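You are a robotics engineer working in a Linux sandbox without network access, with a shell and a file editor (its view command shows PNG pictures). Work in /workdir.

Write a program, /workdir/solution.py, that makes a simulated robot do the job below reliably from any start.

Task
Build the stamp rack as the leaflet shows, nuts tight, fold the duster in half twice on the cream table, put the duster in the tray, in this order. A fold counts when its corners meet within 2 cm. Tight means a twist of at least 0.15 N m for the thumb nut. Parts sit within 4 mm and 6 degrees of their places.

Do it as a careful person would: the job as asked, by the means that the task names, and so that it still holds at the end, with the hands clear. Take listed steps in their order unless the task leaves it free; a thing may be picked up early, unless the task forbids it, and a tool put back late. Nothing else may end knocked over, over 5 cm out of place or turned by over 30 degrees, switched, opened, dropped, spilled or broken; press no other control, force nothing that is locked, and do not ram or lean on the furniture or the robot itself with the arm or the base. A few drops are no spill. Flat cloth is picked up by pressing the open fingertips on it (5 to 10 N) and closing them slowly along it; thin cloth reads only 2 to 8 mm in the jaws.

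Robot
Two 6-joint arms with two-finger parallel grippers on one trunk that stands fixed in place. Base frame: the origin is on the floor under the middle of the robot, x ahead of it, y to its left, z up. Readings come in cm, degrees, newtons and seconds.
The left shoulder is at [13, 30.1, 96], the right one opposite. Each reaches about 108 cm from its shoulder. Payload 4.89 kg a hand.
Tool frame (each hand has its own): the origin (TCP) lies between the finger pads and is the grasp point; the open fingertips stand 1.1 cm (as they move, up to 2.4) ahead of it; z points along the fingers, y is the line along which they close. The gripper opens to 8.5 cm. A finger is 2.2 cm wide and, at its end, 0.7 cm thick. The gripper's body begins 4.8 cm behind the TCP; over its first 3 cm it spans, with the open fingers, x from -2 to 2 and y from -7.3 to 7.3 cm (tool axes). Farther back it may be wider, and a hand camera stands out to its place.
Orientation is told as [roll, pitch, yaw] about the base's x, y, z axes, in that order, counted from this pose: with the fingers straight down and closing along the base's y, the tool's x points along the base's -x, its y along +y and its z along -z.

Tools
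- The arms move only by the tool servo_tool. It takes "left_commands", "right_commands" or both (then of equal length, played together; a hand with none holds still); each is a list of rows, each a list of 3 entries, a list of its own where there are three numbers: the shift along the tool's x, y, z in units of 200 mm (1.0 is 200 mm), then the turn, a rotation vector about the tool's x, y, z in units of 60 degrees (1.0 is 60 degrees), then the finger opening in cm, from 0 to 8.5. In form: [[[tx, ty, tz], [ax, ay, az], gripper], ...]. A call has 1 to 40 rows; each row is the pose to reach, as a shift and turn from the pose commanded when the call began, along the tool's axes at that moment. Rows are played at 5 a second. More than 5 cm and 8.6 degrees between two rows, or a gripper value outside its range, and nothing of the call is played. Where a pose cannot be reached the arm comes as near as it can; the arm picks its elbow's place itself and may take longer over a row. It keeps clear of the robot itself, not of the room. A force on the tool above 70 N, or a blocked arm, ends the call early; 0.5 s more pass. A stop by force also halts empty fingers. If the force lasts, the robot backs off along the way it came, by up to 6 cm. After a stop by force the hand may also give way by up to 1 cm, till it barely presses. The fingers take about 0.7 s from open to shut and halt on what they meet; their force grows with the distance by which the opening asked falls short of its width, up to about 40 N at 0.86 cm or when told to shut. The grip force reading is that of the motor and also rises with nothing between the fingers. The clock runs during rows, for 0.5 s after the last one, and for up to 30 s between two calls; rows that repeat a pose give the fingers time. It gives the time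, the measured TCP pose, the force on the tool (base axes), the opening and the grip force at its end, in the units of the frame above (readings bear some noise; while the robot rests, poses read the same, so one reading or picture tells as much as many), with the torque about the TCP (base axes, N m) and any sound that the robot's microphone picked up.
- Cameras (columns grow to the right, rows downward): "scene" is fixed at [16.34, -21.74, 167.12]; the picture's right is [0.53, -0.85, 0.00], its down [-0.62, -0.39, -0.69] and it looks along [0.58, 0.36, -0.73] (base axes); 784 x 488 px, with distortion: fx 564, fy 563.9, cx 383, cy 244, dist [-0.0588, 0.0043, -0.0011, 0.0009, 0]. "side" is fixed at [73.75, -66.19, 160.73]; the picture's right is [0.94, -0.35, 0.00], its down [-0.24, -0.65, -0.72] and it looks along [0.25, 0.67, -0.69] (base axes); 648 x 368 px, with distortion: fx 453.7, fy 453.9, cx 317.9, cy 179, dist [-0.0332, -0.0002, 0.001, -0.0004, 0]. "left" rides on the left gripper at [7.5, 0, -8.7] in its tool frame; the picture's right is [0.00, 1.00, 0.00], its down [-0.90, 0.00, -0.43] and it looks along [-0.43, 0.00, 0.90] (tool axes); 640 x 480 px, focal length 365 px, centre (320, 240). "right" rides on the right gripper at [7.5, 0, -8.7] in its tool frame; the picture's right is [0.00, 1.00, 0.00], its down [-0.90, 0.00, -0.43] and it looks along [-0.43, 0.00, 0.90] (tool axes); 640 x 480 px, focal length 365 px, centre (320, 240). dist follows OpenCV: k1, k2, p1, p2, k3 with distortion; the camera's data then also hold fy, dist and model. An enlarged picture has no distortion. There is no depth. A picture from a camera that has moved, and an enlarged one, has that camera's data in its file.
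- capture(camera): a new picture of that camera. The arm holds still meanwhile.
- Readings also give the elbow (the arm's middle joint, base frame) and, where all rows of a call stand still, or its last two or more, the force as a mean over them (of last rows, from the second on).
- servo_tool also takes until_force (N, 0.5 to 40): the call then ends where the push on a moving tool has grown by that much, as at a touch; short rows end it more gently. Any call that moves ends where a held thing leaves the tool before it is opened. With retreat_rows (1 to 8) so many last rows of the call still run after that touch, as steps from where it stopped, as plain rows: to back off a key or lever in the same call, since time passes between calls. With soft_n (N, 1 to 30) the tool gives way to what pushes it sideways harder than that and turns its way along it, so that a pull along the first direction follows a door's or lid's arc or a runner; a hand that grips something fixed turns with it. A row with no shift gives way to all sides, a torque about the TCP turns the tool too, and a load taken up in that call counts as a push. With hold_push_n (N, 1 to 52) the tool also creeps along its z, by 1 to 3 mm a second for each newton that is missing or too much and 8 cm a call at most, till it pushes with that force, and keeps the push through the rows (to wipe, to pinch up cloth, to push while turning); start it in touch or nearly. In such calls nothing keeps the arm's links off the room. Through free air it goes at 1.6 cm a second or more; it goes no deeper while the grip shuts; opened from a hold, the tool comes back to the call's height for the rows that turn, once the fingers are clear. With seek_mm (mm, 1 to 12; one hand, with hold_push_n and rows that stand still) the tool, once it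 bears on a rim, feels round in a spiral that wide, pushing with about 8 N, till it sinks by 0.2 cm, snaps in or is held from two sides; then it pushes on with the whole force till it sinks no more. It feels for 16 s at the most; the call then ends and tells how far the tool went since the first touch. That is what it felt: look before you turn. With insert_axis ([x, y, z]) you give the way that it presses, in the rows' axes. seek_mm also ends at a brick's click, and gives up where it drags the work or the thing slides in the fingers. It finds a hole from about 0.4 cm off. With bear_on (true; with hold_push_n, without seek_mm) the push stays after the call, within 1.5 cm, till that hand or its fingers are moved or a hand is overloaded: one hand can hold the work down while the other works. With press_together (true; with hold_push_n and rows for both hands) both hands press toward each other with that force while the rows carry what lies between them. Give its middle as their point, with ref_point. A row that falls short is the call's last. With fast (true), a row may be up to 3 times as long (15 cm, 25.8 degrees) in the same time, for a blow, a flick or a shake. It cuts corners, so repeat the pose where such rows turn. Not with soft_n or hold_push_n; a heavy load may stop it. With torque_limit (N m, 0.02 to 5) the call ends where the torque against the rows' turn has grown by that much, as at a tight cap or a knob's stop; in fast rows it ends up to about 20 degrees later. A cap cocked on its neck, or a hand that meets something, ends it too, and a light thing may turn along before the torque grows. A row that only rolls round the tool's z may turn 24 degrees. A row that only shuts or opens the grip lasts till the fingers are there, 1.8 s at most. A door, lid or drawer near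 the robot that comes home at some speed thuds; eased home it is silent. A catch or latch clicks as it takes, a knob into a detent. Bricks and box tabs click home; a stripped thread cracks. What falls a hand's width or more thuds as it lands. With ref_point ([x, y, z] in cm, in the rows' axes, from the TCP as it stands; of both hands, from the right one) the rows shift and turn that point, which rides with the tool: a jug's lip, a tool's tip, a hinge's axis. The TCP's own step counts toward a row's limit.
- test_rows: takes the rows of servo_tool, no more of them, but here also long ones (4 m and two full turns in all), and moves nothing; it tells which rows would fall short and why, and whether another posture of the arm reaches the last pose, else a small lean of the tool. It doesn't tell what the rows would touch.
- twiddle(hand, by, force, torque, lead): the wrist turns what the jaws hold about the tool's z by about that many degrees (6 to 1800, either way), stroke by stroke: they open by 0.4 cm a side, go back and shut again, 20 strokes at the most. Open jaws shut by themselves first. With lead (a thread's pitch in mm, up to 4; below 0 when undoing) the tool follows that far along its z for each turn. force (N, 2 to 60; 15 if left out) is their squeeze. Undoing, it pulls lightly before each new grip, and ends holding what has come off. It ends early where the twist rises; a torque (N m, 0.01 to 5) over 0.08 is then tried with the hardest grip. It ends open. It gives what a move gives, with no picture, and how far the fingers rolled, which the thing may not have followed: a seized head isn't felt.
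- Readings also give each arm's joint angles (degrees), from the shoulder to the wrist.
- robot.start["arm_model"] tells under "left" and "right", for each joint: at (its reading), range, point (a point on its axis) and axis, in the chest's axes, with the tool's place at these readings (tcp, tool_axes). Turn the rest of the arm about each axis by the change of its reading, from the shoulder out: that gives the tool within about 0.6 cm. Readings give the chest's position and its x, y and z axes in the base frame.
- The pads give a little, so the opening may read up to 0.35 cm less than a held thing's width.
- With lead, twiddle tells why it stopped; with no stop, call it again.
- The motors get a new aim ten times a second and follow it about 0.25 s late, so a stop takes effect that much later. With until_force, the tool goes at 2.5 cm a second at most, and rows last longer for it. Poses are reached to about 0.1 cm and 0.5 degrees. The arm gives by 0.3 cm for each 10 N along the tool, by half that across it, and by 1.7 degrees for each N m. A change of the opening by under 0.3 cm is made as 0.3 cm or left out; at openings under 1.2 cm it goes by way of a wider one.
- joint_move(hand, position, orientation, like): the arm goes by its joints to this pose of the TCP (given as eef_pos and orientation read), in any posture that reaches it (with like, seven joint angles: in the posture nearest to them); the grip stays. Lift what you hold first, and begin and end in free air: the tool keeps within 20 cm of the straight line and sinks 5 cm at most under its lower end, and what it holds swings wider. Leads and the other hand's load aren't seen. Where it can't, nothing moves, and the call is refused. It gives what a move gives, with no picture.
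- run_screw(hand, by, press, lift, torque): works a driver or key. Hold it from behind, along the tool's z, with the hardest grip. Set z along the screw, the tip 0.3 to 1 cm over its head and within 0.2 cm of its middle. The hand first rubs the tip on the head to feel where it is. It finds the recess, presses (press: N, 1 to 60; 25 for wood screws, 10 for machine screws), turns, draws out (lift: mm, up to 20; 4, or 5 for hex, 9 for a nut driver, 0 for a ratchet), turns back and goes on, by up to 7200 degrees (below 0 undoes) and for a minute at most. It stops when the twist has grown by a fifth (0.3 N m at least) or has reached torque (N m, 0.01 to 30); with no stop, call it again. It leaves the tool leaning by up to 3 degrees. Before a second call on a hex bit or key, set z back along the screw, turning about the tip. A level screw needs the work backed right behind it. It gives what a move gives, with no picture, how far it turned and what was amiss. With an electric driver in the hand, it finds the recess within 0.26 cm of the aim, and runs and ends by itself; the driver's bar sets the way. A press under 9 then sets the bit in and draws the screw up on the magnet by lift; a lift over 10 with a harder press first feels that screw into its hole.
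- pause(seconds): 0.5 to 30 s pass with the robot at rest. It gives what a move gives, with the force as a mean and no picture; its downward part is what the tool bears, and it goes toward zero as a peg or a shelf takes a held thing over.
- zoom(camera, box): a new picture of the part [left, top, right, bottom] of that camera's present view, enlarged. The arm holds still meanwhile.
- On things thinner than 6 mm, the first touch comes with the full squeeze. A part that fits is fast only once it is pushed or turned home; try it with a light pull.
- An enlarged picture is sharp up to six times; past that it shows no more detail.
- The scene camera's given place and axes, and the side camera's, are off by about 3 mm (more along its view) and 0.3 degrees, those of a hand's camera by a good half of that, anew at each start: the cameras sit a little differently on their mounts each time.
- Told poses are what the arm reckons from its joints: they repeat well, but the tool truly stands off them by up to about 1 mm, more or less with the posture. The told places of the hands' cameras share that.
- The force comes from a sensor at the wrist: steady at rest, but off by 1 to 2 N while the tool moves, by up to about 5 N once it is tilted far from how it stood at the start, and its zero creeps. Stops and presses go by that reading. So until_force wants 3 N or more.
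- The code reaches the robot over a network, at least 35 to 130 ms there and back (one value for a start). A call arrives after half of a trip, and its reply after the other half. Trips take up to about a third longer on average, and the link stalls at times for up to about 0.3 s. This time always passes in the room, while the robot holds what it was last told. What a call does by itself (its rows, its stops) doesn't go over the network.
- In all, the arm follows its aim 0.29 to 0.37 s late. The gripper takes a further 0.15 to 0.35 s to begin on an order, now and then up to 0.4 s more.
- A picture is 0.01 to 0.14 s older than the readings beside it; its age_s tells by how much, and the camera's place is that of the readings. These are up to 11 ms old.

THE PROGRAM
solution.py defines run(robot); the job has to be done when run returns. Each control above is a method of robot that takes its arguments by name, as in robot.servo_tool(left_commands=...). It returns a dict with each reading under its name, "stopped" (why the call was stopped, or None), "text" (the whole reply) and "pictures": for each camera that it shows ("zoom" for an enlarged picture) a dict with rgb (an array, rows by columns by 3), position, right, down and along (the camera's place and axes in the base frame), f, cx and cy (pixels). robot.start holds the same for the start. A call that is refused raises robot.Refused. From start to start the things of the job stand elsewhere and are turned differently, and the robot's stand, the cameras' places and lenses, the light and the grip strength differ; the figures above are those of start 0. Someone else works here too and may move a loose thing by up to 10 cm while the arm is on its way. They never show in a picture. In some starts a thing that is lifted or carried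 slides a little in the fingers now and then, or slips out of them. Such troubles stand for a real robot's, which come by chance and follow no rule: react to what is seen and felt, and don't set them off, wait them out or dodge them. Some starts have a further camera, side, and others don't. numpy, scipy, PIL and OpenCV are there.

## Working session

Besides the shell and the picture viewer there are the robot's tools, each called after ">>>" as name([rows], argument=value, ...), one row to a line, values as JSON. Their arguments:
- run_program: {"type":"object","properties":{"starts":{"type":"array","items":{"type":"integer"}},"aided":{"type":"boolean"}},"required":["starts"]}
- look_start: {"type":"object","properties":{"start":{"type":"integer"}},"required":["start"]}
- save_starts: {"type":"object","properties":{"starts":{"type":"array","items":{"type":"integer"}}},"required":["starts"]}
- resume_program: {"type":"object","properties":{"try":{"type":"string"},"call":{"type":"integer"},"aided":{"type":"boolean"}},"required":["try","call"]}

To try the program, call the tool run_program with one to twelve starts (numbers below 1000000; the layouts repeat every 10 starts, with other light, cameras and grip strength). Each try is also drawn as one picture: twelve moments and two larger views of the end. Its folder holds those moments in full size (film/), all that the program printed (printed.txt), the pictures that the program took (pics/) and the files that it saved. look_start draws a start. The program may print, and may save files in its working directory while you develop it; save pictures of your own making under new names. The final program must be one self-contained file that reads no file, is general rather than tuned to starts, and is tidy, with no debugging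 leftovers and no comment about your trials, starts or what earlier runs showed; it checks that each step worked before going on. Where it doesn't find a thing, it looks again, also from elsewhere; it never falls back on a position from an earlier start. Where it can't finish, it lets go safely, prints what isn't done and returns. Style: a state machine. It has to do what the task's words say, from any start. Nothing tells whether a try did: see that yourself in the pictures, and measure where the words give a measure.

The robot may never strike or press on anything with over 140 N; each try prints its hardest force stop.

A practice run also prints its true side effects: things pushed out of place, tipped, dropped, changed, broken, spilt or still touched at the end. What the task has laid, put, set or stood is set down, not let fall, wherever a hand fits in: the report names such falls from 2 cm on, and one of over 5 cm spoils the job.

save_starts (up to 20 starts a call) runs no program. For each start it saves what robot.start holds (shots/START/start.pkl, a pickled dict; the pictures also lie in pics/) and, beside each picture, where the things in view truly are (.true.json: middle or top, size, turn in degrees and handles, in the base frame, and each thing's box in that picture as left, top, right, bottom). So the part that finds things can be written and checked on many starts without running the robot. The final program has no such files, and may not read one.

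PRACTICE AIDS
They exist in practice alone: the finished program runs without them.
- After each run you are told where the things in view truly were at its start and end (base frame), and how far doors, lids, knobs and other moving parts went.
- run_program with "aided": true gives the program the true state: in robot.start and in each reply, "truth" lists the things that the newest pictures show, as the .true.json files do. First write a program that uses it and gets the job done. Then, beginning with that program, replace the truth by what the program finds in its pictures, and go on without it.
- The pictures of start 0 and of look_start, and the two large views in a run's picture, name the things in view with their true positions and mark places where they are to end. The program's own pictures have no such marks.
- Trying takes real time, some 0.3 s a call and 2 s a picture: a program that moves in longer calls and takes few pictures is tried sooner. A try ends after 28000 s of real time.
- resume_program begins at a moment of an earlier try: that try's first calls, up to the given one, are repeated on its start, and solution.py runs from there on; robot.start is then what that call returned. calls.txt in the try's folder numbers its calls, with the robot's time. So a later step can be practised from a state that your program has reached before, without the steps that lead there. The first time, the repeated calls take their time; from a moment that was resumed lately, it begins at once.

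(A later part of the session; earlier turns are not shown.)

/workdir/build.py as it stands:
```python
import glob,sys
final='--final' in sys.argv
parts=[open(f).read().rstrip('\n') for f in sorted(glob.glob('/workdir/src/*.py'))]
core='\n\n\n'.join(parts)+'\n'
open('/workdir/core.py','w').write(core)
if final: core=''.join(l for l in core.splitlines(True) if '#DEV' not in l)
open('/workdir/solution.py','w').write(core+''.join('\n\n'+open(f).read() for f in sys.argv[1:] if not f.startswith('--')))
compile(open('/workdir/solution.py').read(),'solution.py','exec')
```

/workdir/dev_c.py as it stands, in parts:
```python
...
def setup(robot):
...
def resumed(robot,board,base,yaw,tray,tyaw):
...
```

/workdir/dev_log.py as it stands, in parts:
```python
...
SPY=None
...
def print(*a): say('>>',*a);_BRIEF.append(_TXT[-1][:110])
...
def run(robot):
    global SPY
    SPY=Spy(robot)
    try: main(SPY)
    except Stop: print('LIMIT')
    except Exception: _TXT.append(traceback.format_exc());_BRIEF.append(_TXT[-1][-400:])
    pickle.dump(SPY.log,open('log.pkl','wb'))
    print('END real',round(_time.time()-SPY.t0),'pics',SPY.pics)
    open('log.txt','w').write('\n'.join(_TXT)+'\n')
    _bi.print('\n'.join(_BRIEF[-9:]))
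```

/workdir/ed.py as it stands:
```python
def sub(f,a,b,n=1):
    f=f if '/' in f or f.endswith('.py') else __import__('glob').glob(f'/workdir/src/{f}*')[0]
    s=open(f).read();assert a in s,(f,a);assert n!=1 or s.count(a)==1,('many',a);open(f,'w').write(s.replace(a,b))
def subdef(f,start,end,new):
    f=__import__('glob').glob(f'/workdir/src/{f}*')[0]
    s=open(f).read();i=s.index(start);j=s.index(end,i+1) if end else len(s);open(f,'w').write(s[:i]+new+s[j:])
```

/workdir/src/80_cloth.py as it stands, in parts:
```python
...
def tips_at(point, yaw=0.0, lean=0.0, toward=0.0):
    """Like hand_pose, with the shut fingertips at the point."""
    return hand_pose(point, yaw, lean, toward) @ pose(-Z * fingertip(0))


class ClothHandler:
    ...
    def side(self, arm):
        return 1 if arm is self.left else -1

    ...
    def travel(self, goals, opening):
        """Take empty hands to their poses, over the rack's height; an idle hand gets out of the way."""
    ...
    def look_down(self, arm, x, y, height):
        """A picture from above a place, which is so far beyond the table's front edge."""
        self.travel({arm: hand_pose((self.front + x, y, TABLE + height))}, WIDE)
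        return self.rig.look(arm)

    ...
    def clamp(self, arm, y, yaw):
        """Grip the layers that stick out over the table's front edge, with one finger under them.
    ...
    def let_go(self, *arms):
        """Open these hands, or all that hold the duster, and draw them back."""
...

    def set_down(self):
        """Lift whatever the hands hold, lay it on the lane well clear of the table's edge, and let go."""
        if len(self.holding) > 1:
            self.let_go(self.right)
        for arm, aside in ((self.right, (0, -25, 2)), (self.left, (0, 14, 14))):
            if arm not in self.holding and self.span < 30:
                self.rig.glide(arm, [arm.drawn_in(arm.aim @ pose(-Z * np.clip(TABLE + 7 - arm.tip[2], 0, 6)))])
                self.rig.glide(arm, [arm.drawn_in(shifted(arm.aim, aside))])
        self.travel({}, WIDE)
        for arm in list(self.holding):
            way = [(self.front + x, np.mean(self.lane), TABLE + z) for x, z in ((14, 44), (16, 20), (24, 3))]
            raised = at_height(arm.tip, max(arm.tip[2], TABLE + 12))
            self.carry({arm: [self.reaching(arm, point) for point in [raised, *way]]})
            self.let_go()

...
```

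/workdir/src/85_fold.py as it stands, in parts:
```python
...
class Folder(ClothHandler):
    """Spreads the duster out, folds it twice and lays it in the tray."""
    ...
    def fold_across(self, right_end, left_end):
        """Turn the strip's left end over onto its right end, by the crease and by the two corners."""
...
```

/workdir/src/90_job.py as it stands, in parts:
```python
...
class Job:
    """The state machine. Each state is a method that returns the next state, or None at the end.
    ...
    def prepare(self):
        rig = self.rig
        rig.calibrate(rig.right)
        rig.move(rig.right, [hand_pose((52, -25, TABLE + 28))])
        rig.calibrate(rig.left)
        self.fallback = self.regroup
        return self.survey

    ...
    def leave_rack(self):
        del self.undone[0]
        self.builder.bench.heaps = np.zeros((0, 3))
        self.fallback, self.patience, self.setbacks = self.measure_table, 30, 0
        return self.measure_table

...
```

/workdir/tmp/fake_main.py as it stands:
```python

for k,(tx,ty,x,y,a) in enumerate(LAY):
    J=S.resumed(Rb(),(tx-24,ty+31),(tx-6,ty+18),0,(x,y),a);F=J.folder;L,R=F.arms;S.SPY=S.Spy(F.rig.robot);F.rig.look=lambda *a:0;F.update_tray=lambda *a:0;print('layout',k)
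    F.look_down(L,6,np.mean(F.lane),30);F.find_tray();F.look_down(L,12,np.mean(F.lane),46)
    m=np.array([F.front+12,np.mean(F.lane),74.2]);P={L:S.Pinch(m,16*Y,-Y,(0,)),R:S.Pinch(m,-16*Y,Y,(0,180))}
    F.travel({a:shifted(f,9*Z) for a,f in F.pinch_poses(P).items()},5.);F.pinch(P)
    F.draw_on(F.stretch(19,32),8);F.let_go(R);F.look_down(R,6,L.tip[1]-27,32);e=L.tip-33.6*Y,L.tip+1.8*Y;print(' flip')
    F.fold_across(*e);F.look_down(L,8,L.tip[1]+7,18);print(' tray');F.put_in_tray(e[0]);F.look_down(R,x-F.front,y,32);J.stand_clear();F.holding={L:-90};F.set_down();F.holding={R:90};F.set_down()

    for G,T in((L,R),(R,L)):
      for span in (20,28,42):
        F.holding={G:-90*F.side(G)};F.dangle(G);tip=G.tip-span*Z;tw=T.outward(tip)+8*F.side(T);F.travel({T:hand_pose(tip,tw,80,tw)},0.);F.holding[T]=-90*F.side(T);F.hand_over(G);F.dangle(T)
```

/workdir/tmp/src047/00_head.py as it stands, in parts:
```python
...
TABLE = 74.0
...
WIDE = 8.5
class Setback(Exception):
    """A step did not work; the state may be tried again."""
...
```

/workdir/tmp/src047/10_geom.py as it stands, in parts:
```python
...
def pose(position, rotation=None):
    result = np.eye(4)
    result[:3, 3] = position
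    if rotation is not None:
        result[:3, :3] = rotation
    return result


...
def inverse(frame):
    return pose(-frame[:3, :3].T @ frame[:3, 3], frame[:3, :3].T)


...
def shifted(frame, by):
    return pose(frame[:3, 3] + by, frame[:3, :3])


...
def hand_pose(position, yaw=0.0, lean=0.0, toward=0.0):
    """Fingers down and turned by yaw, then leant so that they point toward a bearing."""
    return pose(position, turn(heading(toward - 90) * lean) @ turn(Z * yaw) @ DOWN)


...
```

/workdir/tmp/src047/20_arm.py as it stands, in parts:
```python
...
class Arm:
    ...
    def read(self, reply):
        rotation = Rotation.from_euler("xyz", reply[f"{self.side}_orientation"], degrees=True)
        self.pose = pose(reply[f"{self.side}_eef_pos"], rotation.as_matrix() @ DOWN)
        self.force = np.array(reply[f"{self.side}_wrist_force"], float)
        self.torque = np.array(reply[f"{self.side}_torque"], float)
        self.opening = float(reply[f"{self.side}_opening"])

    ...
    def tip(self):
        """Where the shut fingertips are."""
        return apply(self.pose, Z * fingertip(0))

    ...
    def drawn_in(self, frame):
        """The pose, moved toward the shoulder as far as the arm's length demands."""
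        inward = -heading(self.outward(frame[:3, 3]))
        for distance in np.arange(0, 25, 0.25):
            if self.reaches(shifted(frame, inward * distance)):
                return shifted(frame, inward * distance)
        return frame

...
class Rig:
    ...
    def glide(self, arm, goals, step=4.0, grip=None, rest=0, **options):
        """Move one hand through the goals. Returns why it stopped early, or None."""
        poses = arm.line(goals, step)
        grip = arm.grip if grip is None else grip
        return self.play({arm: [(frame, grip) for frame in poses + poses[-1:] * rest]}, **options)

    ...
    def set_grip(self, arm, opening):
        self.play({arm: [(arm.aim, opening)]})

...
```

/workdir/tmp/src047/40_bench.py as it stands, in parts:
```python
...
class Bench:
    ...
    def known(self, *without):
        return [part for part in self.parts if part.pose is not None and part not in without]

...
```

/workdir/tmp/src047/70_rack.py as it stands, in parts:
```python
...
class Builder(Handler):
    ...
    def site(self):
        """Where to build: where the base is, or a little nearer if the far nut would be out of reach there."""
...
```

```bash
cd /workdir && cat src/70_rack.py
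```

```text
# ---------------------------------------------------------------- building the rack

Place = namedtuple("Place", "kind colour frame entry drop", defaults=[0.0])

BAR_UNDER = SOCKET_FLOOR + POST_TOP
BAR_TOP = BAR_UNDER + BAR_THICK
# The leaflet's steps in order: each part's place on the base, how far above it the part first
# engages, and how far above it the fingers may have to let go.
PLACES = [
    Place("pad", "purple", pose((0, 0, RECESS_FLOOR)), BASE_TOP - RECESS_FLOOR, 0.15),
    *(Place("post", "walnut", pose((0, y, SOCKET_FLOOR)), BASE_TOP - SOCKET_FLOOR) for y in (-SOCKET_Y, SOCKET_Y)),
    Place("bar", "beech", pose((0, 0, BAR_UNDER)), STUD_TOP - POST_TOP),
    *(Place("nut", "brass", pose((0, y, BAR_TOP)), STUD_TOP - POST_TOP - BAR_THICK) for y in (-SOCKET_Y, SOCKET_Y)),
    *(Place("stamp", colour, pose((0, y, BAR_TOP - COLLAR_UNDER)), 1.1, 0.7) for colour, y in SLOT_Y.items()),
    *(Place("knob", "black", pose((0, y, BAR_TOP + COLLAR_TOP - COLLAR_UNDER)), PEG_TOP - COLLAR_TOP)
      for y in SLOT_Y.values()),
]
PECKS = [np.zeros(3)] + [radius * heading(angle) for radius, angles in (
    (0.17, (0, 180, 60, 240, 120, 300)), (0.32, (0, 180, 36, 216, 144, 324, 72, 252, 108, 288))) for angle in angles]
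LOW_CORNERS = ((-1, 1), (-1, -1), (-1, 1))
ROLL_LIMIT = 155
THREAD_PITCH = 0.1
TIGHT = 0.3


class Builder(Handler):
    """Puts the kit's parts in their places, one at a time."""

    def __init__(self, rig, arm):
        super().__init__(rig, arm)
        self.filled = {}
        self.home = self.unfinished = None

    def target(self, place):
        return self.bench.base.pose @ place.frame

    @property
    def open_places(self):
        return [index for index in range(len(PLACES)) if index not in self.filled]

    def candidates(self, place):
        return [part for part in self.bench.parts
                if (part.kind, part.colour) == (place.kind, place.colour) and not part.fitted]

    def seen_at(self, part, frame, views, ways=SLIDING):
        """The part's fit near a pose if the views show its outline and its colour there, else None."""
        others = self.bench.known(part)
        fit = fit_shape(part.shape, frame, views, ways, FINE, others)
        points = apply(fit.pose, part.shape.core[part.shape.core[:, 2] < (2.1 if part.kind == "stamp" else 99)])
        shades = np.concatenate([view.colour_at(part.colour, points)[
            view.shows(points) & ~hidden_by(others, points, view.eye)] for view in views])
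        self.note("seen", part, f"{fit.score:.2f}/{fit.seen} colour {shades.sum():.0f}/{len(shades)}", fit.pose[:3, 3] - frame[:3, 3])  #DEV
        return fit if fit.score > (0.2 if shades.sum() > 0.15 * len(shades) else 0.45) else None

    def follow_rack(self, views):
        """Move what has been built to where the views show it, by its bar or else by its base."""
        bench, base = self.bench, self.bench.base
        anchor = next((part for part in self.filled.values() if part.kind == "bar"), base)
        fit = fit_shape(anchor.shape, anchor.pose, views, SLIDING, COARSE[1:], bench.known(anchor))
        change, before = fit.pose @ inverse(anchor.pose), base.pose
        if fit.score < SURE:
            if not bench.search(base, views):
                raise Setback("the rack is not in sight")
            change, base.pose = base.pose @ inverse(before), before
        for part in [base, *self.filled.values()]:
            part.pose = change @ part.pose

    def review(self, attempt=0):
        """Look at the rack: follow it if it has shifted, and note which parts are in their places."""
        views = []
        for y in (3.5, -3.5):
            self.travel(hand_pose(apply(self.bench.base.pose, (-8 - attempt, y, 23 + 2 * attempt))), WIDE)
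            views.append(self.rig.look(self.arm))
        self.follow_rack(views)
        for index, part in list(self.filled.items()):
            if not self.seen_at(part, part.pose, views):
                part.pose, part.fitted = None, False
                del self.filled[index]
        self.unfinished = None
        for place in [PLACES[index] for index in self.open_places[:1]]:
            part = min(self.candidates(place), key=lambda part: part.pose is not None)
            heights = (0, place.entry / 2, place.entry) if place.kind in ("nut", "knob") else (0,)
            fits = [self.seen_at(part, shifted(self.target(place), Z * up), views, UPRIGHT) for up in heights]
            if any(fits):
                part.pose, self.unfinished = max(filter(None, fits), key=lambda fit: fit.score).pose, part
        self.show("review", views)  #DEV

    def nearest_fitted(self, kind, target):
        return min((part for part in self.filled.values() if part.kind == kind),
                   key=lambda part: norm(part.pose[:2, 3] - target[:2, 3]))

    def spare_at(self, base_pose):
        """How much of the arm's length is left at the farther nut, were the base at this pose."""
        return min(self.arm.posture(hand_pose(apply(base_pose, (0, y, BAR_TOP + 3.5)))).spare
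                   for y in (-SOCKET_Y, SOCKET_Y))

    def site(self):
        """Where to build: where the base is, or a little nearer if the far nut would be out of reach there."""
        base = self.bench.base
        if self.spare_at(base.pose) > 0.7 and base.tilt < 3:
            return base.pose
        if self.home is None or norm(self.home[:3, 3] - base.pose[:3, 3]) > 5:
            self.home = level(at_height(base.pose[:3, 3], TABLE), base.yaw)
        space = Space(self.bench, *(part for part in self.bench.parts if part.round or part is base))
        outward, options = self.arm.outward(base.middle), [(self.spare_at(self.home), self.home)]
        for distance, aside, yaw in itertools.product(np.arange(0.6, 4.3, 0.6), range(-60, 61, 20), range(-8, 9, 4)):
            site = shifted(self.home @ level((0, 0, 0), yaw), -distance * heading(outward + aside))
            if space.admits_part(base, site, 0.8):
                options.append((min(self.spare_at(site), 2.2) - 0.1 * distance - 0.02 * abs(yaw), site))
        return max(options, key=lambda option: option[0])[1]

    def prepare_site(self):
        """Move away the small parts that the rack would hem in, and bring the base within reach."""
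        base, site = self.bench.base, self.site()
        for part in self.bench.known():
            on_table = self.bench.floor(part.middle, base, part) == TABLE
            if part.round and on_table and base.shape.depth(apply(inverse(site), part.cloud)).max() > -2.8:
                self.inspect(part)
                plan = self.planner.restaging(part)
                if plan:
                    self.restage(plan)
        if norm(apply(site, base.shape.hull) - apply(base.pose, base.shape.hull)).max() > 0.5:
            self.fetch([base], site)
            self.put_down(site)
            base.pose = level(at_height(base.pose[:3, 3], TABLE), base.yaw)
            self.inspect(base)

    def sight(self, part, point, radius, ways=freedom([X, Y])):
        """Refine a standing part's pose from an enlarged view round one of its points. Returns the shift."""
        view = self.rig.look_at(self.arm, [apply(part.pose, point)], radius)
        if self.load:
            self.load.pose = self.load_pose
        fit = fit_shape(part.shape, part.pose, [view], ways, (0.6,) + FINE, self.bench.known(part), point)
        shift = apply(fit.pose, point) - apply(part.pose, point)
        self.note("sight", part, f"{fit.score:.2f}/{fit.seen}", shift)  #DEV
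        if fit.score < 0.25 or norm(shift) > 1.0:
            self.show("lost", [view], part)  #DEV
            raise Setback(f"the {part.name} is not where it should be")
        part.pose = fit.pose
        self.show("sight", [view], part)  #DEV
        return shift

    def height_over(self, target):
        return self.load_pose[2, 3] - target[2, 3]

    def hold_at(self, frame, point=(0.0, 0.0, 0.0), tries=4):
        """Bring the load to a pose, with one of its points right on its place."""
        goal = self.hand_for(frame)
        if not self.arm.reaches(goal, -0.4):
            raise Setback(f"the arm cannot bring the {self.load.name} to its place in this grip")
        self.rig.move(self.arm, [goal], step=1.0, rest=1)
        self.rig.settle(self.arm, goal, apply(self.hold, point), tries=tries)
        self.check_hold()

    def peck(self, target, entry, depth, force):
        """Lower the load onto a stud or peg, trying round about until it sinks by the given depth."""
        for offset in PECKS:
            self.hold_at(shifted(target, offset + Z * (entry + 0.4)))
            self.lower(entry + 0.7 + 0.05 * force, force)
            self.note("peck", self.load, offset, f"{self.height_over(target):.2f}/{entry:.2f}", self.load_pose[:2, 3] - target[:2, 3])  #DEV
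            if self.height_over(target) < entry - depth:
                return
            self.rise(0.4)
        raise Setback(f"the {self.load.name} does not go on")

    def corner_first(self, target, entry):
        """Put a block into its hollow: one corner dips in and finds the hollow's corner, the rest follows."""
        half = self.load.shape.hull.max(0)[:2]
        for attempt, corner in enumerate(LOW_CORNERS):
            pivot, out = np.array([*(half * corner), 0]), np.array([*corner, 0]) * (0.2 + 0.08 * attempt)
            tilt = np.degrees([-corner[1] * 0.085 / half[1], corner[0] * 0.085 / half[0], 0])

            def at(shift, height, share):
                return target @ pose(pivot + shift + Z * height, turn(tilt * share)) @ pose(-pivot)

            self.hold_at(at(-out, entry + 0.5, 1), pivot, tries=2)
            self.lower(1.3, 3.5)
            rim = apply(inverse(target) @ self.load_pose, pivot)[2]
            self.rig.glide(self.arm, [self.hand_for(at(0.9 * out, rim - 0.12, 1))], step=0.09)
            way = [at(0.9 * out, rim - 0.25, 0.5), at(0.8 * out, rim - 0.3, 0), at(0.8 * out, -0.6, 0)]
            self.rig.glide(self.arm, [self.hand_for(frame) for frame in way], step=0.18, until_force=9)
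            self.check_hold()
            self.note("corner", self.load, f"rim {rim - entry:.2f} h {self.height_over(target):.2f}", self.arm.force, angle_between(self.load_pose[:3, 2], Z))  #DEV
            if self.height_over(target) < entry - 0.25:
                self.rig.glide(self.arm, [self.hand_for(pose(self.load_pose[:3, 3], target[:3, :3]))], step=0.2)
                self.lower(self.height_over(target) + 0.7, 8)
                if self.height_over(target) < 0.3:
                    return
            self.rise(entry + 0.8 - self.height_over(target))
        raise Setback(f"the {self.load.name} does not go into the base")

    def fit_pad(self, place, target):
        base = self.bench.base
        relative = inverse(base.pose) @ target
        self.sight(base, Z * BASE_TOP, 9.0, SLIDING)
        self.corner_first(base.pose @ relative, place.entry)

    def fit_post(self, place, target):
        shift = self.sight(self.bench.base, at_height(place.frame[:3, 3], BASE_TOP), 4.0)
        self.corner_first(shifted(target, shift), place.entry)

    def fit_bar(self, place, target):
        studs, hand = [], self.arm.aim
        for y in (-SOCKET_Y, SOCKET_Y):
            post = self.nearest_fitted("post", target @ pose(Y * y))
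            beside = apply(post.pose, Z * STUD_TOP) - 4.0 * hand[:3, 0] - 4.5 * target[:3, 0]
            self.travel(pose(at_height(beside, hand[2, 3]), hand[:3, :3]))
            self.sight(post, Z * POST_TOP, 2.2)
            studs.append(apply(post.pose, Z * STUD_TOP))
        self.note("studs", self.load, norm(studs[1] - studs[0]))  #DEV
        target = level(at_height(np.mean(studs, 0), target[2, 3]), bearing(studs[1] - studs[0]) - 90)
        self.travel(shifted(self.hand_for(target), Z * (place.entry + 1.6)))
        self.watch_hold()
        self.peck(target, place.entry, 0.9, 4.5)
        self.lower(self.height_over(target) + 0.6, 7)

    def fit_nut(self, place, target):
        bar, hole = self.nearest_fitted("bar", target), at_height(place.frame[:3, 3], BAR_THICK)
        self.sight(bar, hole, 2.8)
        target = pose(at_height(apply(bar.pose, hole), target[2, 3]), target[:3, :3])
        self.hold_at(shifted(target, 0.7 * self.arm.aim[:3, 1] + Z * (place.entry + 0.5)), tries=0)
        if not self.lower(1.5, 4):
            raise Setback("the nut did not meet the stud")
        stud = self.height_over(target)
        self.rise(0.4)
        self.peck(target, stud, 0.14, 4)
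        turned = self.screw_down()
        if turned < 0.4 * 360 * place.entry / THREAD_PITCH:
            self.unscrew(turned + 200)
            raise Setback("the nut binds before it is down")

    def regrip_nut(self, roll, lead_in=1):
        """Let go of the nut, turn the wrist to an angle and grip the nut again."""
        angle = self.arm.posture(self.arm.pose).roll - roll
        self.rig.roll(self.arm, angle, self.grasp.width + 1.0, lead_in=lead_in, end_grip=0)
        self.check_hold()

    def screw_down(self):
        """Turn the nut stroke by stroke until it bears on the bar, then tighten it. Returns the angle turned."""
        arm, turned = self.arm, 0.0
        for _ in range(14):
            roll = arm.posture(arm.pose).roll
            stroke = roll + ROLL_LIMIT
            stopped = self.rig.roll(arm, stroke, 0, THREAD_PITCH * stroke / 360, torque_limit=0.1)
            self.check_hold()
            turned += roll - arm.posture(arm.pose).roll
            self.note("stroke", self.load, round(turned), arm.position, arm.force, arm.torque[2], bool(stopped))  #DEV
            if not stopped:
                self.regrip_nut(ROLL_LIMIT)
                continue
            if arm.posture(arm.pose).roll < 60 - ROLL_LIMIT:
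                self.regrip_nut(0, lead_in=3)
            stopped = self.rig.roll(arm, 49, 0, step=1.4, lead_in=5, hold_push_n=12, torque_limit=TIGHT)
            self.check_hold()
            self.note("tight", self.load, round(turned), arm.position, arm.force, arm.torque[2], str(stopped)[:70])  #DEV
            if stopped and "torque" in stopped:
                return turned
        raise Setback("the nut does not take the thread")

    def unscrew(self, angle):
        stroke = 2 * ROLL_LIMIT
        for _ in range(math.ceil(angle / stroke)):
            self.regrip_nut(-ROLL_LIMIT, lead_in=3)
            self.rig.roll(self.arm, -stroke, 0, -THREAD_PITCH * stroke / 360)

    def fit_stamp(self, place, target):
        bar = self.nearest_fitted("bar", target)
        self.sight(bar, at_height(place.frame[:3, 3], BAR_THICK), 4.0)
        target = pose(at_height(apply(bar.pose, place.frame[:3, 3]), target[2, 3]), target[:3, :3])
        front = -self.bench.base.pose[:3, 0]
        self.hold_at(shifted(target, 4.2 * front + Z * place.entry), Z * COLLAR_UNDER, tries=3)
        self.rig.glide(self.arm, [shifted(self.arm.aim, -4.2 * front)], step=0.4, until_force=4)
        self.check_hold()
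        self.note("slid", self.load, self.load_pose[:3, 3] - target[:3, 3], self.arm.force)  #DEV
        if norm((self.load_pose[:3, 3] - target[:3, 3])[:2]) > 0.35:
            raise Setback(f"the {self.load.name} does not go into its slot")
        self.lower(place.entry + 0.2, 3.5)

    def fit_knob(self, place, target):
        stamp = self.nearest_fitted("stamp", target)
        self.sight(stamp, Z * COLLAR_TOP, 1.8)
        target = pose(at_height(apply(stamp.pose, Z * PEG_TOP), target[2, 3]), target[:3, :3])
        self.peck(target, place.entry, 0.4, 9)
        self.lower(1.5, 24, step=0.12)
        self.note("press", self.load, self.height_over(target), self.arm.force, "snap" in self.rig.heard)  #DEV
        self.rig.glide(self.arm, [self.arm.pose], step=0.3)

    def press_knob(self, knob):
        """Push a knob that is on its peg home with the shut fingertips."""
        top = apply(knob.pose, 2 * knob.shape.middle)
        self.travel(hand_pose(top + Z * (fingertip(0) + 1.5)), 0)
        self.lower(4.0, 30, step=0.2)
        self.rise(4.0)

    def bring(self, place):
        """Fetch a part, put it in its place and let go. Returns the part."""
        plan = self.fetch(self.candidates(place), shifted(self.target(place), Z * place.drop))
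        part, target, front = plan.part, shifted(plan.target, -Z * place.drop), -self.bench.base.pose[:3, 0]
        waiting = 5.5 * front + Z * (place.entry + 2.0) if place.kind == "stamp" else Z * (place.entry + 4.0)
        self.travel(shifted(self.hand_for(target), waiting))
        self.watch_hold()
        getattr(self, f"fit_{place.kind}")(place, target)
        self.release(gap=0.5, back=7.0 if place.kind == "post" else 5.0)
        part.pose = pose(at_height(part.pose[:3, 3], target[2, 3]), target[:3, :3])
        return part

    def fit(self, index):
        """Fill one of PLACES, or finish the part that was left there, and check that the part sits there."""
        place, part = PLACES[index], self.unfinished
        self.unfinished, self.rig.heard = None, ""
        if part is None:
            part = self.bring(place)
        elif part.kind == "nut":
            plan = self.planner.mounting(part, part.pose, self.nearest_fitted("post", part.pose))
            if plan is None:
                raise Setback("the hand cannot get at the nut on its stud")
            self.seize(plan)
            self.screw_down()
            self.release(gap=0.5, back=5.0)
        if part.kind == "knob" and "snap" not in self.rig.heard:
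            self.press_knob(part)
            self.rig.set_grip(self.arm, 4.0)
        view = self.rig.look_at(self.arm, part.cloud)
        fit = self.seen_at(part, part.pose, [view])
        self.show("fitted", [view], part)  #DEV
        part.pose = fit and fit.pose
        if not fit:
            raise Setback(f"the {part.name} does not show in its place")
        part.fitted = self.bench.base.fitted = True
        self.filled[index] = part
```

```bash
cd /workdir && export PYTHONPATH=$PYTHONPATH:/workdir && cat > dev_t.py <<'E'
def main(robot):
    J=Job(robot);J.prepare()
    J=resumed(robot,(79.5,55),(94,43),0,(86.9,-11),-15);F=J.folder;F.front=63.5;L,R=F.arms
    for a in F.arms: a.read(robot.pause(seconds=.5));a.aim=a.pose
    F.check_hold=lambda:0;F.check_layers=lambda *a:0
    for case in range(3):
        F.holding={}
        F.travel({L:tips_at((F.front+9.4,39.7,TABLE+3),0),R:hand_pose((F.front+6,12,TABLE+32))},0.);F.holding={L:0}
        e=np.array([62.8,5.4,74.2]),np.array([62.6,41.5,74.2])
        try:
            if case==0:
                F.fold_across(*e);F.look_down(L,8,L.tip[1]+7,18);print('ok0')
            elif case==1:
                F.clamp(R,e[1][1]-1.6,90);F.holding.pop(R);F.rig.set_grip(R,5.);F.rig.glide(R,[shifted(R.aim,-7*X)]);print(F.rig.glide(R,[shifted(R.aim,25*Z)]),R.tip)
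            else:
                F.clamp(R,e[1][1]-1.6,90)
        except Setback as s: print(case,s)
        for k in range(3):
            try: F.set_down();print('free',case);break
            except Setback as s: print('sd',case,s)
    F.travel({L:hand_pose((73,-16,TABLE+8),60)},5.);print('far')
E
python3 build.py dev_log.py dev_c.py dev_t.py && python3 tmp/fake.py 2>&1 | grep -v "flip\|tray" | uniq | tail -20
```

```text
layout 2
layout 3
layout 4
layout 5
layout 6
layout 7
layout 8
unreach right [53.54 16.51 77.18]
unreach right [52.2  16.51 77.18]
unreach right [51.2  16.51 77.93]
unreach right [50.2  16.51 78.68]
unreach right [49.2  16.51 79.43]
unreach right [48.2  16.51 80.18]
unreach right [48.2  15.13 80.33]
unreach right [48.2  13.74 80.48]
unreach right [48.2  12.36 80.64]
unreach right [48.2  10.97 80.79]
unreach right [48.2   9.59 80.94]
unreach right [48.2  8.2 81.1]
layout 9
```

>>> run_program(starts=[171], aided=true)

```text
start 171: the program ran to its end; ended at 96 s after 56 calls; force stops 0; side effects: none; picture: runs/048_start171/film.png
truly, at the start (base frame, cm): stamp rack base middle [95.4, 47.2, 75.1], turned -90.0 degrees; small ink pad middle [97.6, 65.9, 74.8], turned -70.0 degrees; rack post middle [86.5, 64.0, 80.0], turned -90.0 degrees; rack post middle [86.5, 46.0, 80.0], turned -90.0 degrees; slotted bar middle [72.5, 55.0, 76.9], turned -90.0 degrees; round stamp middle [85.5, 55.0, 78.5], turned -90.0 degrees; round stamp middle [78.8, 63.8, 78.5], turned 44.0 degrees; round stamp middle [85.5, 59.6, 78.5], turned -90.0 degrees; thumb nut middle [74.1, 39.8, 74.7], turned 69.0 degrees; thumb nut middle [85.4, 39.1, 74.7], turned -44.0 degrees; stamp knob middle [97.0, 71.2, 75.1], turned 21.0 degrees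; stamp knob middle [79.0, 55.0, 76.7], turned 90.0 degrees; stamp knob middle [65.2, 52.0, 75.1], turned -142.0 degrees; duster middle [83.2, 11.2, 75.8], its own corners [[77.2, 2.0, 74.1], [75.5, 13.2, 75.9], [88.6, 15.6, 74.1], [93.4, 7.1, 74.4]], 29% lying open; cream table top [103.5, 24.0, 74.0], turned -90.0 degrees; duster tray top [81.7, -15.4, 74.4], turned -84.0 degrees
truly, at the end (base frame, cm): stamp rack base middle [95.4, 47.2, 75.1], turned -90.0 degrees; small ink pad middle [97.6, 65.9, 74.8], turned -70.0 degrees; rack post middle [86.5, 64.0, 80.0], turned -90.0 degrees; rack post middle [86.5, 46.0, 80.0], turned -90.0 degrees; slotted bar middle [72.5, 55.0, 76.9], turned -90.0 degrees; round stamp middle [85.5, 55.0, 78.5], turned -90.0 degrees; round stamp middle [78.8, 63.8, 78.5], turned 44.0 degrees; round stamp middle [85.5, 59.6, 78.5], turned -90.0 degrees; thumb nut middle [74.1, 39.8, 74.7], turned 69.0 degrees; thumb nut middle [85.4, 39.1, 74.7], turned -44.0 degrees; stamp knob middle [97.0, 71.2, 75.1], turned 21.0 degrees; stamp knob middle [79.0, 55.0, 76.7], turned 90.0 degrees; stamp knob middle [65.2, 52.0, 75.1], turned -142.0 degrees; duster middle [83.3, 11.1, 75.8], its own corners [[77.4, 1.8, 74.1], [75.3, 12.3, 74.5], [88.6, 15.6, 74.1], [93.4, 7.1, 74.4]], 29% lying open; cream table top [103.5, 24.0, 74.0], turned -90.0 degrees; duster tray top [81.7, -15.4, 74.4], turned -84.0 degrees
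[30 59s] >> ok0
[31 62s] >> free 0
[41 80s] >> out of reach [56.09 39.94 96.52]
[45 85s] >> sd 1 the hand stopped on its way (out of reach)
[49 88s] >> sd 1 the hand stopped on its way (out of reach)
[53 92s] >> sd 1 the hand stopped on its way (out of reach)
^^^^^^^^^^^^^^^^^^^^^^^^^^^^^^^^^^^^^^^^^^^^^^^^^^^^^^^
  File "solution.py", line 2191, in travel
    self.rig.follow(self.rig.together(ways, 4.5, opening, rest=1))
    ~~~~~~~~~~~~~~~^^^^^^^^^^^^^^^^^^^^^^^^^^^^^^^^^^^^^^^^^^^^^^^
  File "solution.py", line 535, in follow
    raise Setback(f"the hand stopped on its way ({stopped})")
<run_path>.Setback: the hand stopped on its way (out of reach)

[56 96s] >> END real 79 pics 12
```

```bash
cd /workdir && grep -v "^\[.*#" runs/048_start171/log.txt | sed -n 14,40p | cut -c1-220
```

```text
[44 84s] !! right hand out of reach, approached as far as the arm can: row 2 (row 2: the arm would meet the other arm; short by 3.8 cm and 8.0 degrees)
[45 85s] >> sd 1 the hand stopped on its way (out of reach)
[47 87s] !! right hand out of reach, approached as far as the arm can: row 2 (row 2: the arm would meet the other arm; short by 3.9 cm and 0.0 degrees)
[48 88s] !! right hand out of reach, approached as far as the arm can: row 2 (row 2: the arm would meet the other arm; short by 2.4 cm and 5.0 degrees)
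[49 88s] !! right hand out of reach, approached as far as the arm can: row 1 (row 1: the arm would meet the other arm; short by 1.1 cm and 2.0 degrees)
[49 88s] >> sd 1 the hand stopped on its way (out of reach)
[51 90s] !! right hand out of reach, approached as far as the arm can: row 1 (row 1: the arm would meet the other arm; short by 3.6 cm and 0.0 degrees)
[52 91s] !! right hand out of reach, approached as far as the arm can: row 2 (row 2: the arm would meet the other arm; short by 3.1 cm and 7.0 degrees)
[53 92s] >> sd 1 the hand stopped on its way (out of reach)
[54 94s] !! right hand out of reach, approached as far as the arm can: row 2 (row 2: the arm would meet the other arm; short by 1.9 cm and 7.0 degrees)
Traceback (most recent call last):
  File "solution.py", line 2947, in run
    try: main(SPY)
         ~~~~^^^^^
  File "solution.py", line 3023, in main
    F.travel({L:tips_at((F.front+9.4,39.7,TABLE+3),0),R:hand_pose((F.front+6,12,TABLE+32))},0.);F.holding={L:0}
    ~~~~~~~~^^^^^^^^^^^^^^^^^^^^^^^^^^^^^^^^^^^^^^^^^^^^^^^^^^^^^^^^^^^^^^^^^^^^^^^^^^^^^^^^^^^
  File "solution.py", line 2191, in travel
    self.rig.follow(self.rig.together(ways, 4.5, opening, rest=1))
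    ~~~~~~~~~~~~~~~^^^^^^^^^^^^^^^^^^^^^^^^^^^^^^^^^^^^^^^^^^^^^^^
  File "solution.py", line 535, in follow
    raise Setback(f"the hand stopped on its way ({stopped})")
<run_path>.Setback: the hand stopped on its way (out of reach)

[56 96s] >> END real 79 pics 12
```

View /workdir/runs/048_start171/film.png

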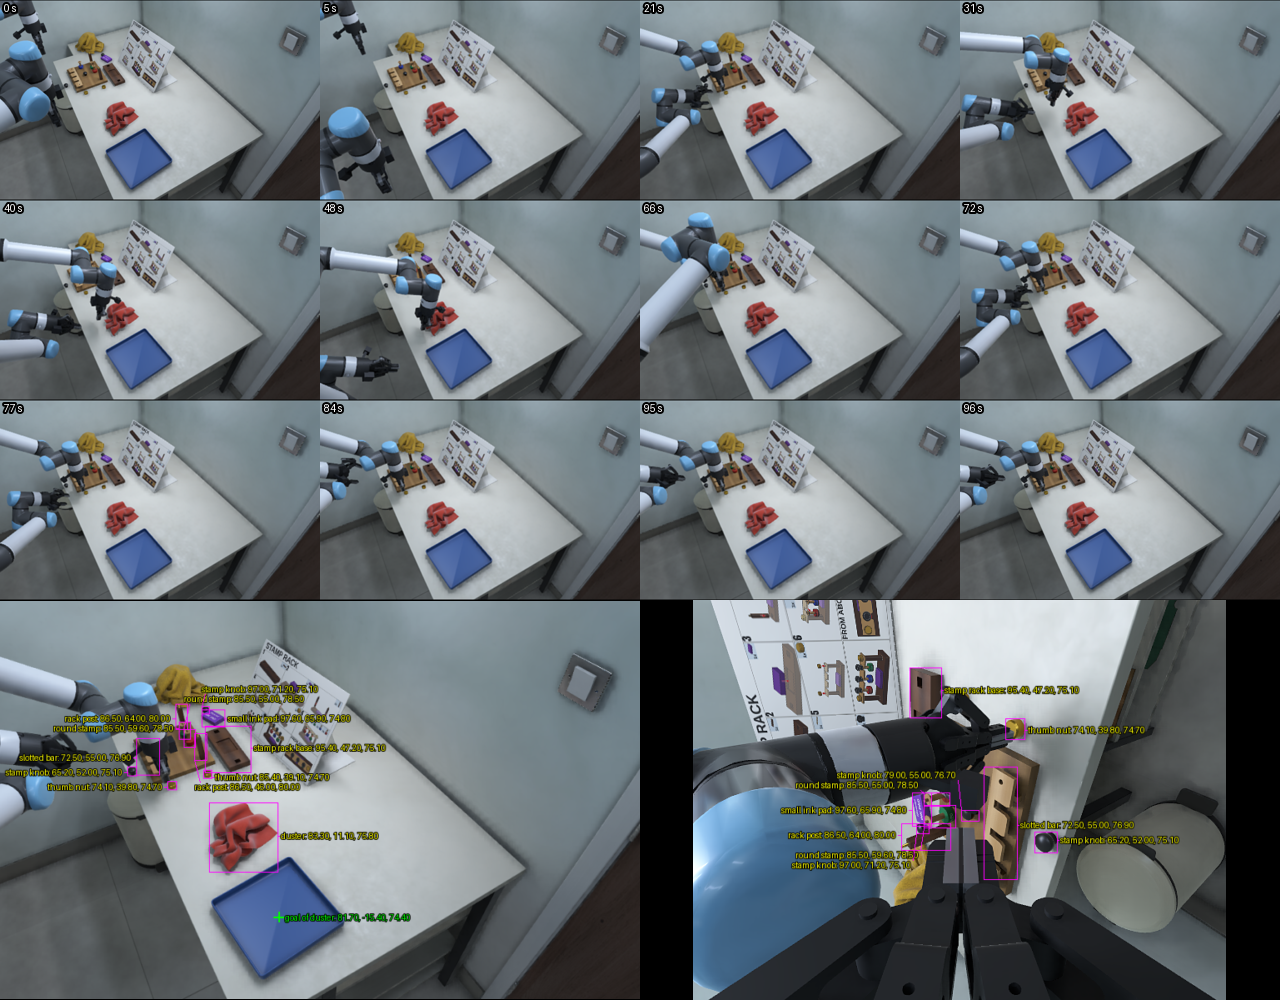

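```bash
cd /workdir && export PYTHONPATH=$PYTHONPATH:/workdir && cat > tmp/e.py <<'E'
from ed import *
subdef('80','    def set_down(self):','        self.travel({}, WIDE)\n        for arm in list(self.holding):','''    def step_aside(self, arm):
        """Take an empty hand away from the other one; before the table's edge it passes low, under the other arm."""
        back, rise = arm.aim @ pose(-6 * Z), 14
        if back[0, 3] < self.front - 3:
            back[2, 3], rise = TABLE + 5, 0
        self.rig.glide(arm, [arm.drawn_in(back), arm.drawn_in(shifted(back, (0, (25 - rise / 2) * self.side(arm), rise)))])

    def set_down(self):
        """Lift whatever the hands hold, lay it on the lane well clear of the table's edge, and let go."""
        if len(self.holding) > 1:
            self.let_go(self.right)
        for arm in (self.right, self.left):
            if arm not in self.holding and self.span < 30:
                self.step_aside(arm)
''')
E
python3 tmp/e.py; python3 build.py dev_log.py dev_c.py dev_t.py
```

```text
(no output)
```

>>> run_program(starts=[171,168,164], aided=true)

```text
start 171: the program ran to its end; ended at 139 s after 61 calls; force stops 0; side effects: none; picture: runs/049_start171/film.png
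truly, at the start (base frame, cm): stamp rack base middle [95.4, 47.2, 75.1], turned -90.0 degrees; small ink pad middle [97.6, 65.9, 74.8], turned -70.0 degrees; rack post middle [86.5, 64.0, 80.0], turned -90.0 degrees; rack post middle [86.5, 46.0, 80.0], turned -90.0 degrees; slotted bar middle [72.5, 55.0, 76.9], turned -90.0 degrees; round stamp middle [85.5, 55.0, 78.5], turned -90.0 degrees; round stamp middle [78.8, 63.8, 78.5], turned 44.0 degrees; round stamp middle [85.5, 59.6, 78.5], turned -90.0 degrees; thumb nut middle [74.1, 39.8, 74.7], turned 69.0 degrees; thumb nut middle [85.4, 39.1, 74.7], turned -44.0 degrees; stamp knob middle [97.0, 71.2, 75.1], turned 21.0 degrees; stamp knob middle [79.0, 55.0, 76.7], turned 90.0 degrees; stamp knob middle [65.2, 52.0, 75.1], turned -142.0 degrees; duster middle [83.2, 11.2, 75.8], its own corners [[77.2, 2.0, 74.1], [75.5, 13.2, 75.9], [88.6, 15.6, 74.1], [93.4, 7.1, 74.4]], 29% lying open; cream table top [103.5, 24.0, 74.0], turned -90.0 degrees; duster tray top [81.7, -15.4, 74.4], turned -84.0 degrees
truly, at the end (base frame, cm): stamp rack base middle [95.4, 47.2, 75.1], turned -90.0 degrees; small ink pad middle [97.6, 65.9, 74.8], turned -70.0 degrees; rack post middle [86.5, 64.0, 80.0], turned -90.0 degrees; rack post middle [86.5, 46.0, 80.0], turned -90.0 degrees; slotted bar middle [72.5, 55.0, 76.9], turned -90.0 degrees; round stamp middle [85.5, 55.0, 78.5], turned -90.0 degrees; round stamp middle [78.8, 63.8, 78.5], turned 44.0 degrees; round stamp middle [85.5, 59.6, 78.5], turned -90.0 degrees; thumb nut middle [85.4, 39.1, 74.7], turned -44.0 degrees; stamp knob middle [97.0, 71.2, 75.1], turned 21.0 degrees; stamp knob middle [79.0, 55.0, 76.7], turned 90.0 degrees; stamp knob middle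 [65.2, 52.0, 75.1], turned -142.0 degrees; duster middle [83.3, 11.1, 75.8], its own corners [[77.4, 1.7, 74.1], [75.3, 12.2, 74.5], [88.6, 15.6, 74.1], [93.5, 7.1, 74.4]], 29% lying open; cream table top [103.5, 24.0, 74.0], turned -90.0 degrees; duster tray top [81.7, -15.4, 74.4], turned -84.0 degrees; tray middle [81.7, -15.4, 75.2], turned -84.0 degrees
[30 58s] >> ok0
[31 62s] >> free 0
[41 80s] >> out of reach [56.24 39.94 96.5 ]
[46 99s] >> free 1
[60 136s] >> free 2
[61 139s] >> far
[61 139s] >> END real 108 pics 14

start 168: the program ran to its end; ended at 118 s after 51 calls; force stops 3, the hardest at 85 N; side effects: none; picture: runs/049_start168/film.png
truly, at the start (base frame, cm): stamp rack base middle [94.6, 53.1, 75.1], turned -90.0 degrees; small ink pad middle [90.1, 70.1, 74.8], turned -88.0 degrees; rack post middle [81.5, 74.0, 80.0], turned -90.0 degrees; rack post middle [81.5, 56.0, 80.0], turned -90.0 degrees; slotted bar middle [67.5, 65.0, 76.9], turned -90.0 degrees; round stamp middle [80.5, 65.0, 78.5], turned -90.0 degrees; round stamp middle [76.0, 50.6, 76.9], turned -86.0 degrees; round stamp middle [80.5, 69.6, 78.5], turned -90.0 degrees; thumb nut middle [91.9, 79.8, 74.7], turned -64.0 degrees; thumb nut middle [60.9, 66.4, 74.7], turned 48.0 degrees; stamp knob middle [68.1, 79.3, 75.1], turned 76.0 degrees; stamp knob middle [74.0, 65.0, 76.7], turned 90.0 degrees; stamp knob middle [84.4, 82.6, 75.1], turned -4.0 degrees; duster middle [78.7, 22.1, 76.0], its own corners [[72.4, 18.0, 74.1], [71.4, 27.4, 75.8], [83.4, 24.0, 74.1], [86.2, 13.7, 74.1]], 31% lying open; cream table top [98.5, 34.0, 74.0], turned -90.0 degrees; duster tray top [76.2, -5.1, 74.4], turned -70.0 degrees
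truly, at the end (base frame, cm): stamp rack base middle [94.6, 53.1, 75.1], turned -90.0 degrees; small ink pad middle [90.1, 70.1, 74.8], turned -88.0 degrees; rack post middle [81.5, 74.0, 80.0], turned -90.0 degrees; rack post middle [81.5, 56.0, 80.0], turned -90.0 degrees; slotted bar middle [67.5, 65.0, 76.9], turned -90.0 degrees; round stamp middle [80.5, 65.0, 78.5], turned -90.0 degrees; round stamp middle [76.0, 50.6, 76.9], turned -86.0 degrees; round stamp middle [80.5, 69.6, 78.5], turned -90.0 degrees; thumb nut middle [91.9, 79.8, 74.7], turned -64.0 degrees; thumb nut middle [60.9, 66.4, 74.7], turned 48.0 degrees; stamp knob middle [68.1, 79.3, 75.1], turned 76.0 degrees; stamp knob middle [74.0, 65.0, 76.7], turned 90.0 degrees; stamp knob middle [84.4, 82.6, 75.1], turned -4.0 degrees; duster middle [78.7, 22.1, 76.0], its own corners [[72.4, 18.0, 74.1], [71.4, 27.4, 75.8], [83.4, 24.0, 74.1], [86.2, 13.7, 74.1]], 31% lying open; cream table top [98.5, 34.0, 74.0], turned -90.0 degrees; duster tray top [76.2, -5.1, 74.4], turned -70.0 degrees
[27 34s] >> 0 the hand stopped on its way (stopped in row 10 (right hand): the force on the tool passed its li
[32 54s] >> free 0
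[36 65s] >> 1 the hand stopped on its way (stopped in row 10 (right hand): the force on the tool passed its li
[41 84s] >> free 1
[45 94s] >> 2 the hand stopped on its way (stopped in row 10 (right hand): the force on the tool passed its li
[50 114s] >> free 2
[51 118s] >> far
[51 118s] >> END real 94 pics 15

start 164: the program ran to its end; ended at 153 s after 73 calls; force stops 0; side effects: none; picture: runs/049_start164/film.png
truly, at the start (base frame, cm): stamp rack base middle [95.8, 41.4, 75.1], turned -93.0 degrees; small ink pad middle [98.2, 61.9, 74.8], turned -83.0 degrees; rack post middle [86.5, 59.0, 80.0], turned -90.0 degrees; rack post middle [86.5, 41.0, 80.0], turned -90.0 degrees; slotted bar middle [72.5, 50.0, 76.9], turned -90.0 degrees; round stamp middle [85.5, 50.0, 78.5], turned -90.0 degrees; round stamp middle [99.4, 65.4, 76.4], turned 156.0 degrees; round stamp middle [85.5, 54.6, 78.5], turned -90.0 degrees; thumb nut middle [82.4, 41.0, 76.3], turned 107.0 degrees; thumb nut middle [64.9, 44.5, 74.7], turned -92.0 degrees; stamp knob middle [87.4, 36.5, 75.1], turned -120.0 degrees; stamp knob middle [79.0, 50.0, 76.7], turned 90.0 degrees; stamp knob middle [72.8, 29.5, 75.2], turned -137.0 degrees; duster middle [86.4, 9.7, 75.6], its own corners [[81.6, 0.6, 74.1], [77.9, 10.7, 74.1], [91.4, 14.9, 74.1], [97.9, 7.7, 74.4]], 33% lying open; cream table top [103.5, 19.0, 74.0], turned -90.0 degrees; duster tray top [86.6, -19.5, 74.4], turned -107.0 degrees
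truly, at the end (base frame, cm): stamp rack base middle [95.8, 41.4, 75.1], turned -93.0 degrees; small ink pad middle [98.2, 61.9, 74.8], turned -83.0 degrees; rack post middle [86.5, 59.0, 80.0], turned -90.0 degrees; rack post middle [86.5, 41.0, 80.0], turned -90.0 degrees; slotted bar middle [72.5, 50.0, 76.9], turned -90.0 degrees; round stamp middle [85.5, 50.0, 78.5], turned -90.0 degrees; round stamp middle [99.4, 65.4, 76.4], turned 156.0 degrees; round stamp middle [85.5, 54.6, 78.5], turned -90.0 degrees; thumb nut middle [82.4, 41.0, 76.3], turned 107.0 degrees; thumb nut middle [64.9, 44.5, 74.7], turned -92.0 degrees; stamp knob middle [87.4, 36.5, 75.1], turned -120.0 degrees; stamp knob middle [79.0, 50.0, 76.7], turned 90.0 degrees; stamp knob middle [72.8, 29.5, 75.2], turned -137.0 degrees; duster middle [86.4, 9.7, 75.6], its own corners [[81.6, 0.6, 74.1], [77.9, 10.7, 74.1], [91.4, 14.9, 74.1], [97.9, 7.7, 74.4]], 33% lying open; cream table top [103.5, 19.0, 74.0], turned -90.0 degrees; duster tray top [86.6, -19.5, 74.4], turned -107.0 degrees
[42 70s] >> ok0
[43 73s] >> free 0
[53 92s] >> out of reach [56.14 39.91 96.85]
[58 112s] >> free 1
[72 149s] >> free 2
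[73 153s] >> far
[73 153s] >> END real 158 pics 23
```

```bash
cd /workdir && export PYTHONPATH=$PYTHONPATH:/workdir && cat > dev_h.py <<'E'
_lit=Folder.look_in_tray;_N=[0]
def lit(F):
    _lit(F);_N[0]+=1
    if _N[0]==1: raise Setback('forced')
Folder.look_in_tray=lit
def main(robot):
    SPY.wall=2200
    J=setup(robot);b=J.builder;B=b.bench;ch=b.site()@inverse(B.base.pose)
    for p in B.known():
        if p is not B.board: p.pose=ch@p.pose
    J.leave_rack();J.run(J.measure_table)
E
sed -i 's/_BRIEF\[-9:\]/_BRIEF[-3:]/' dev_log.py; python3 build.py dev_log.py dev_c.py dev_h.py
```

```text
(no output)
```

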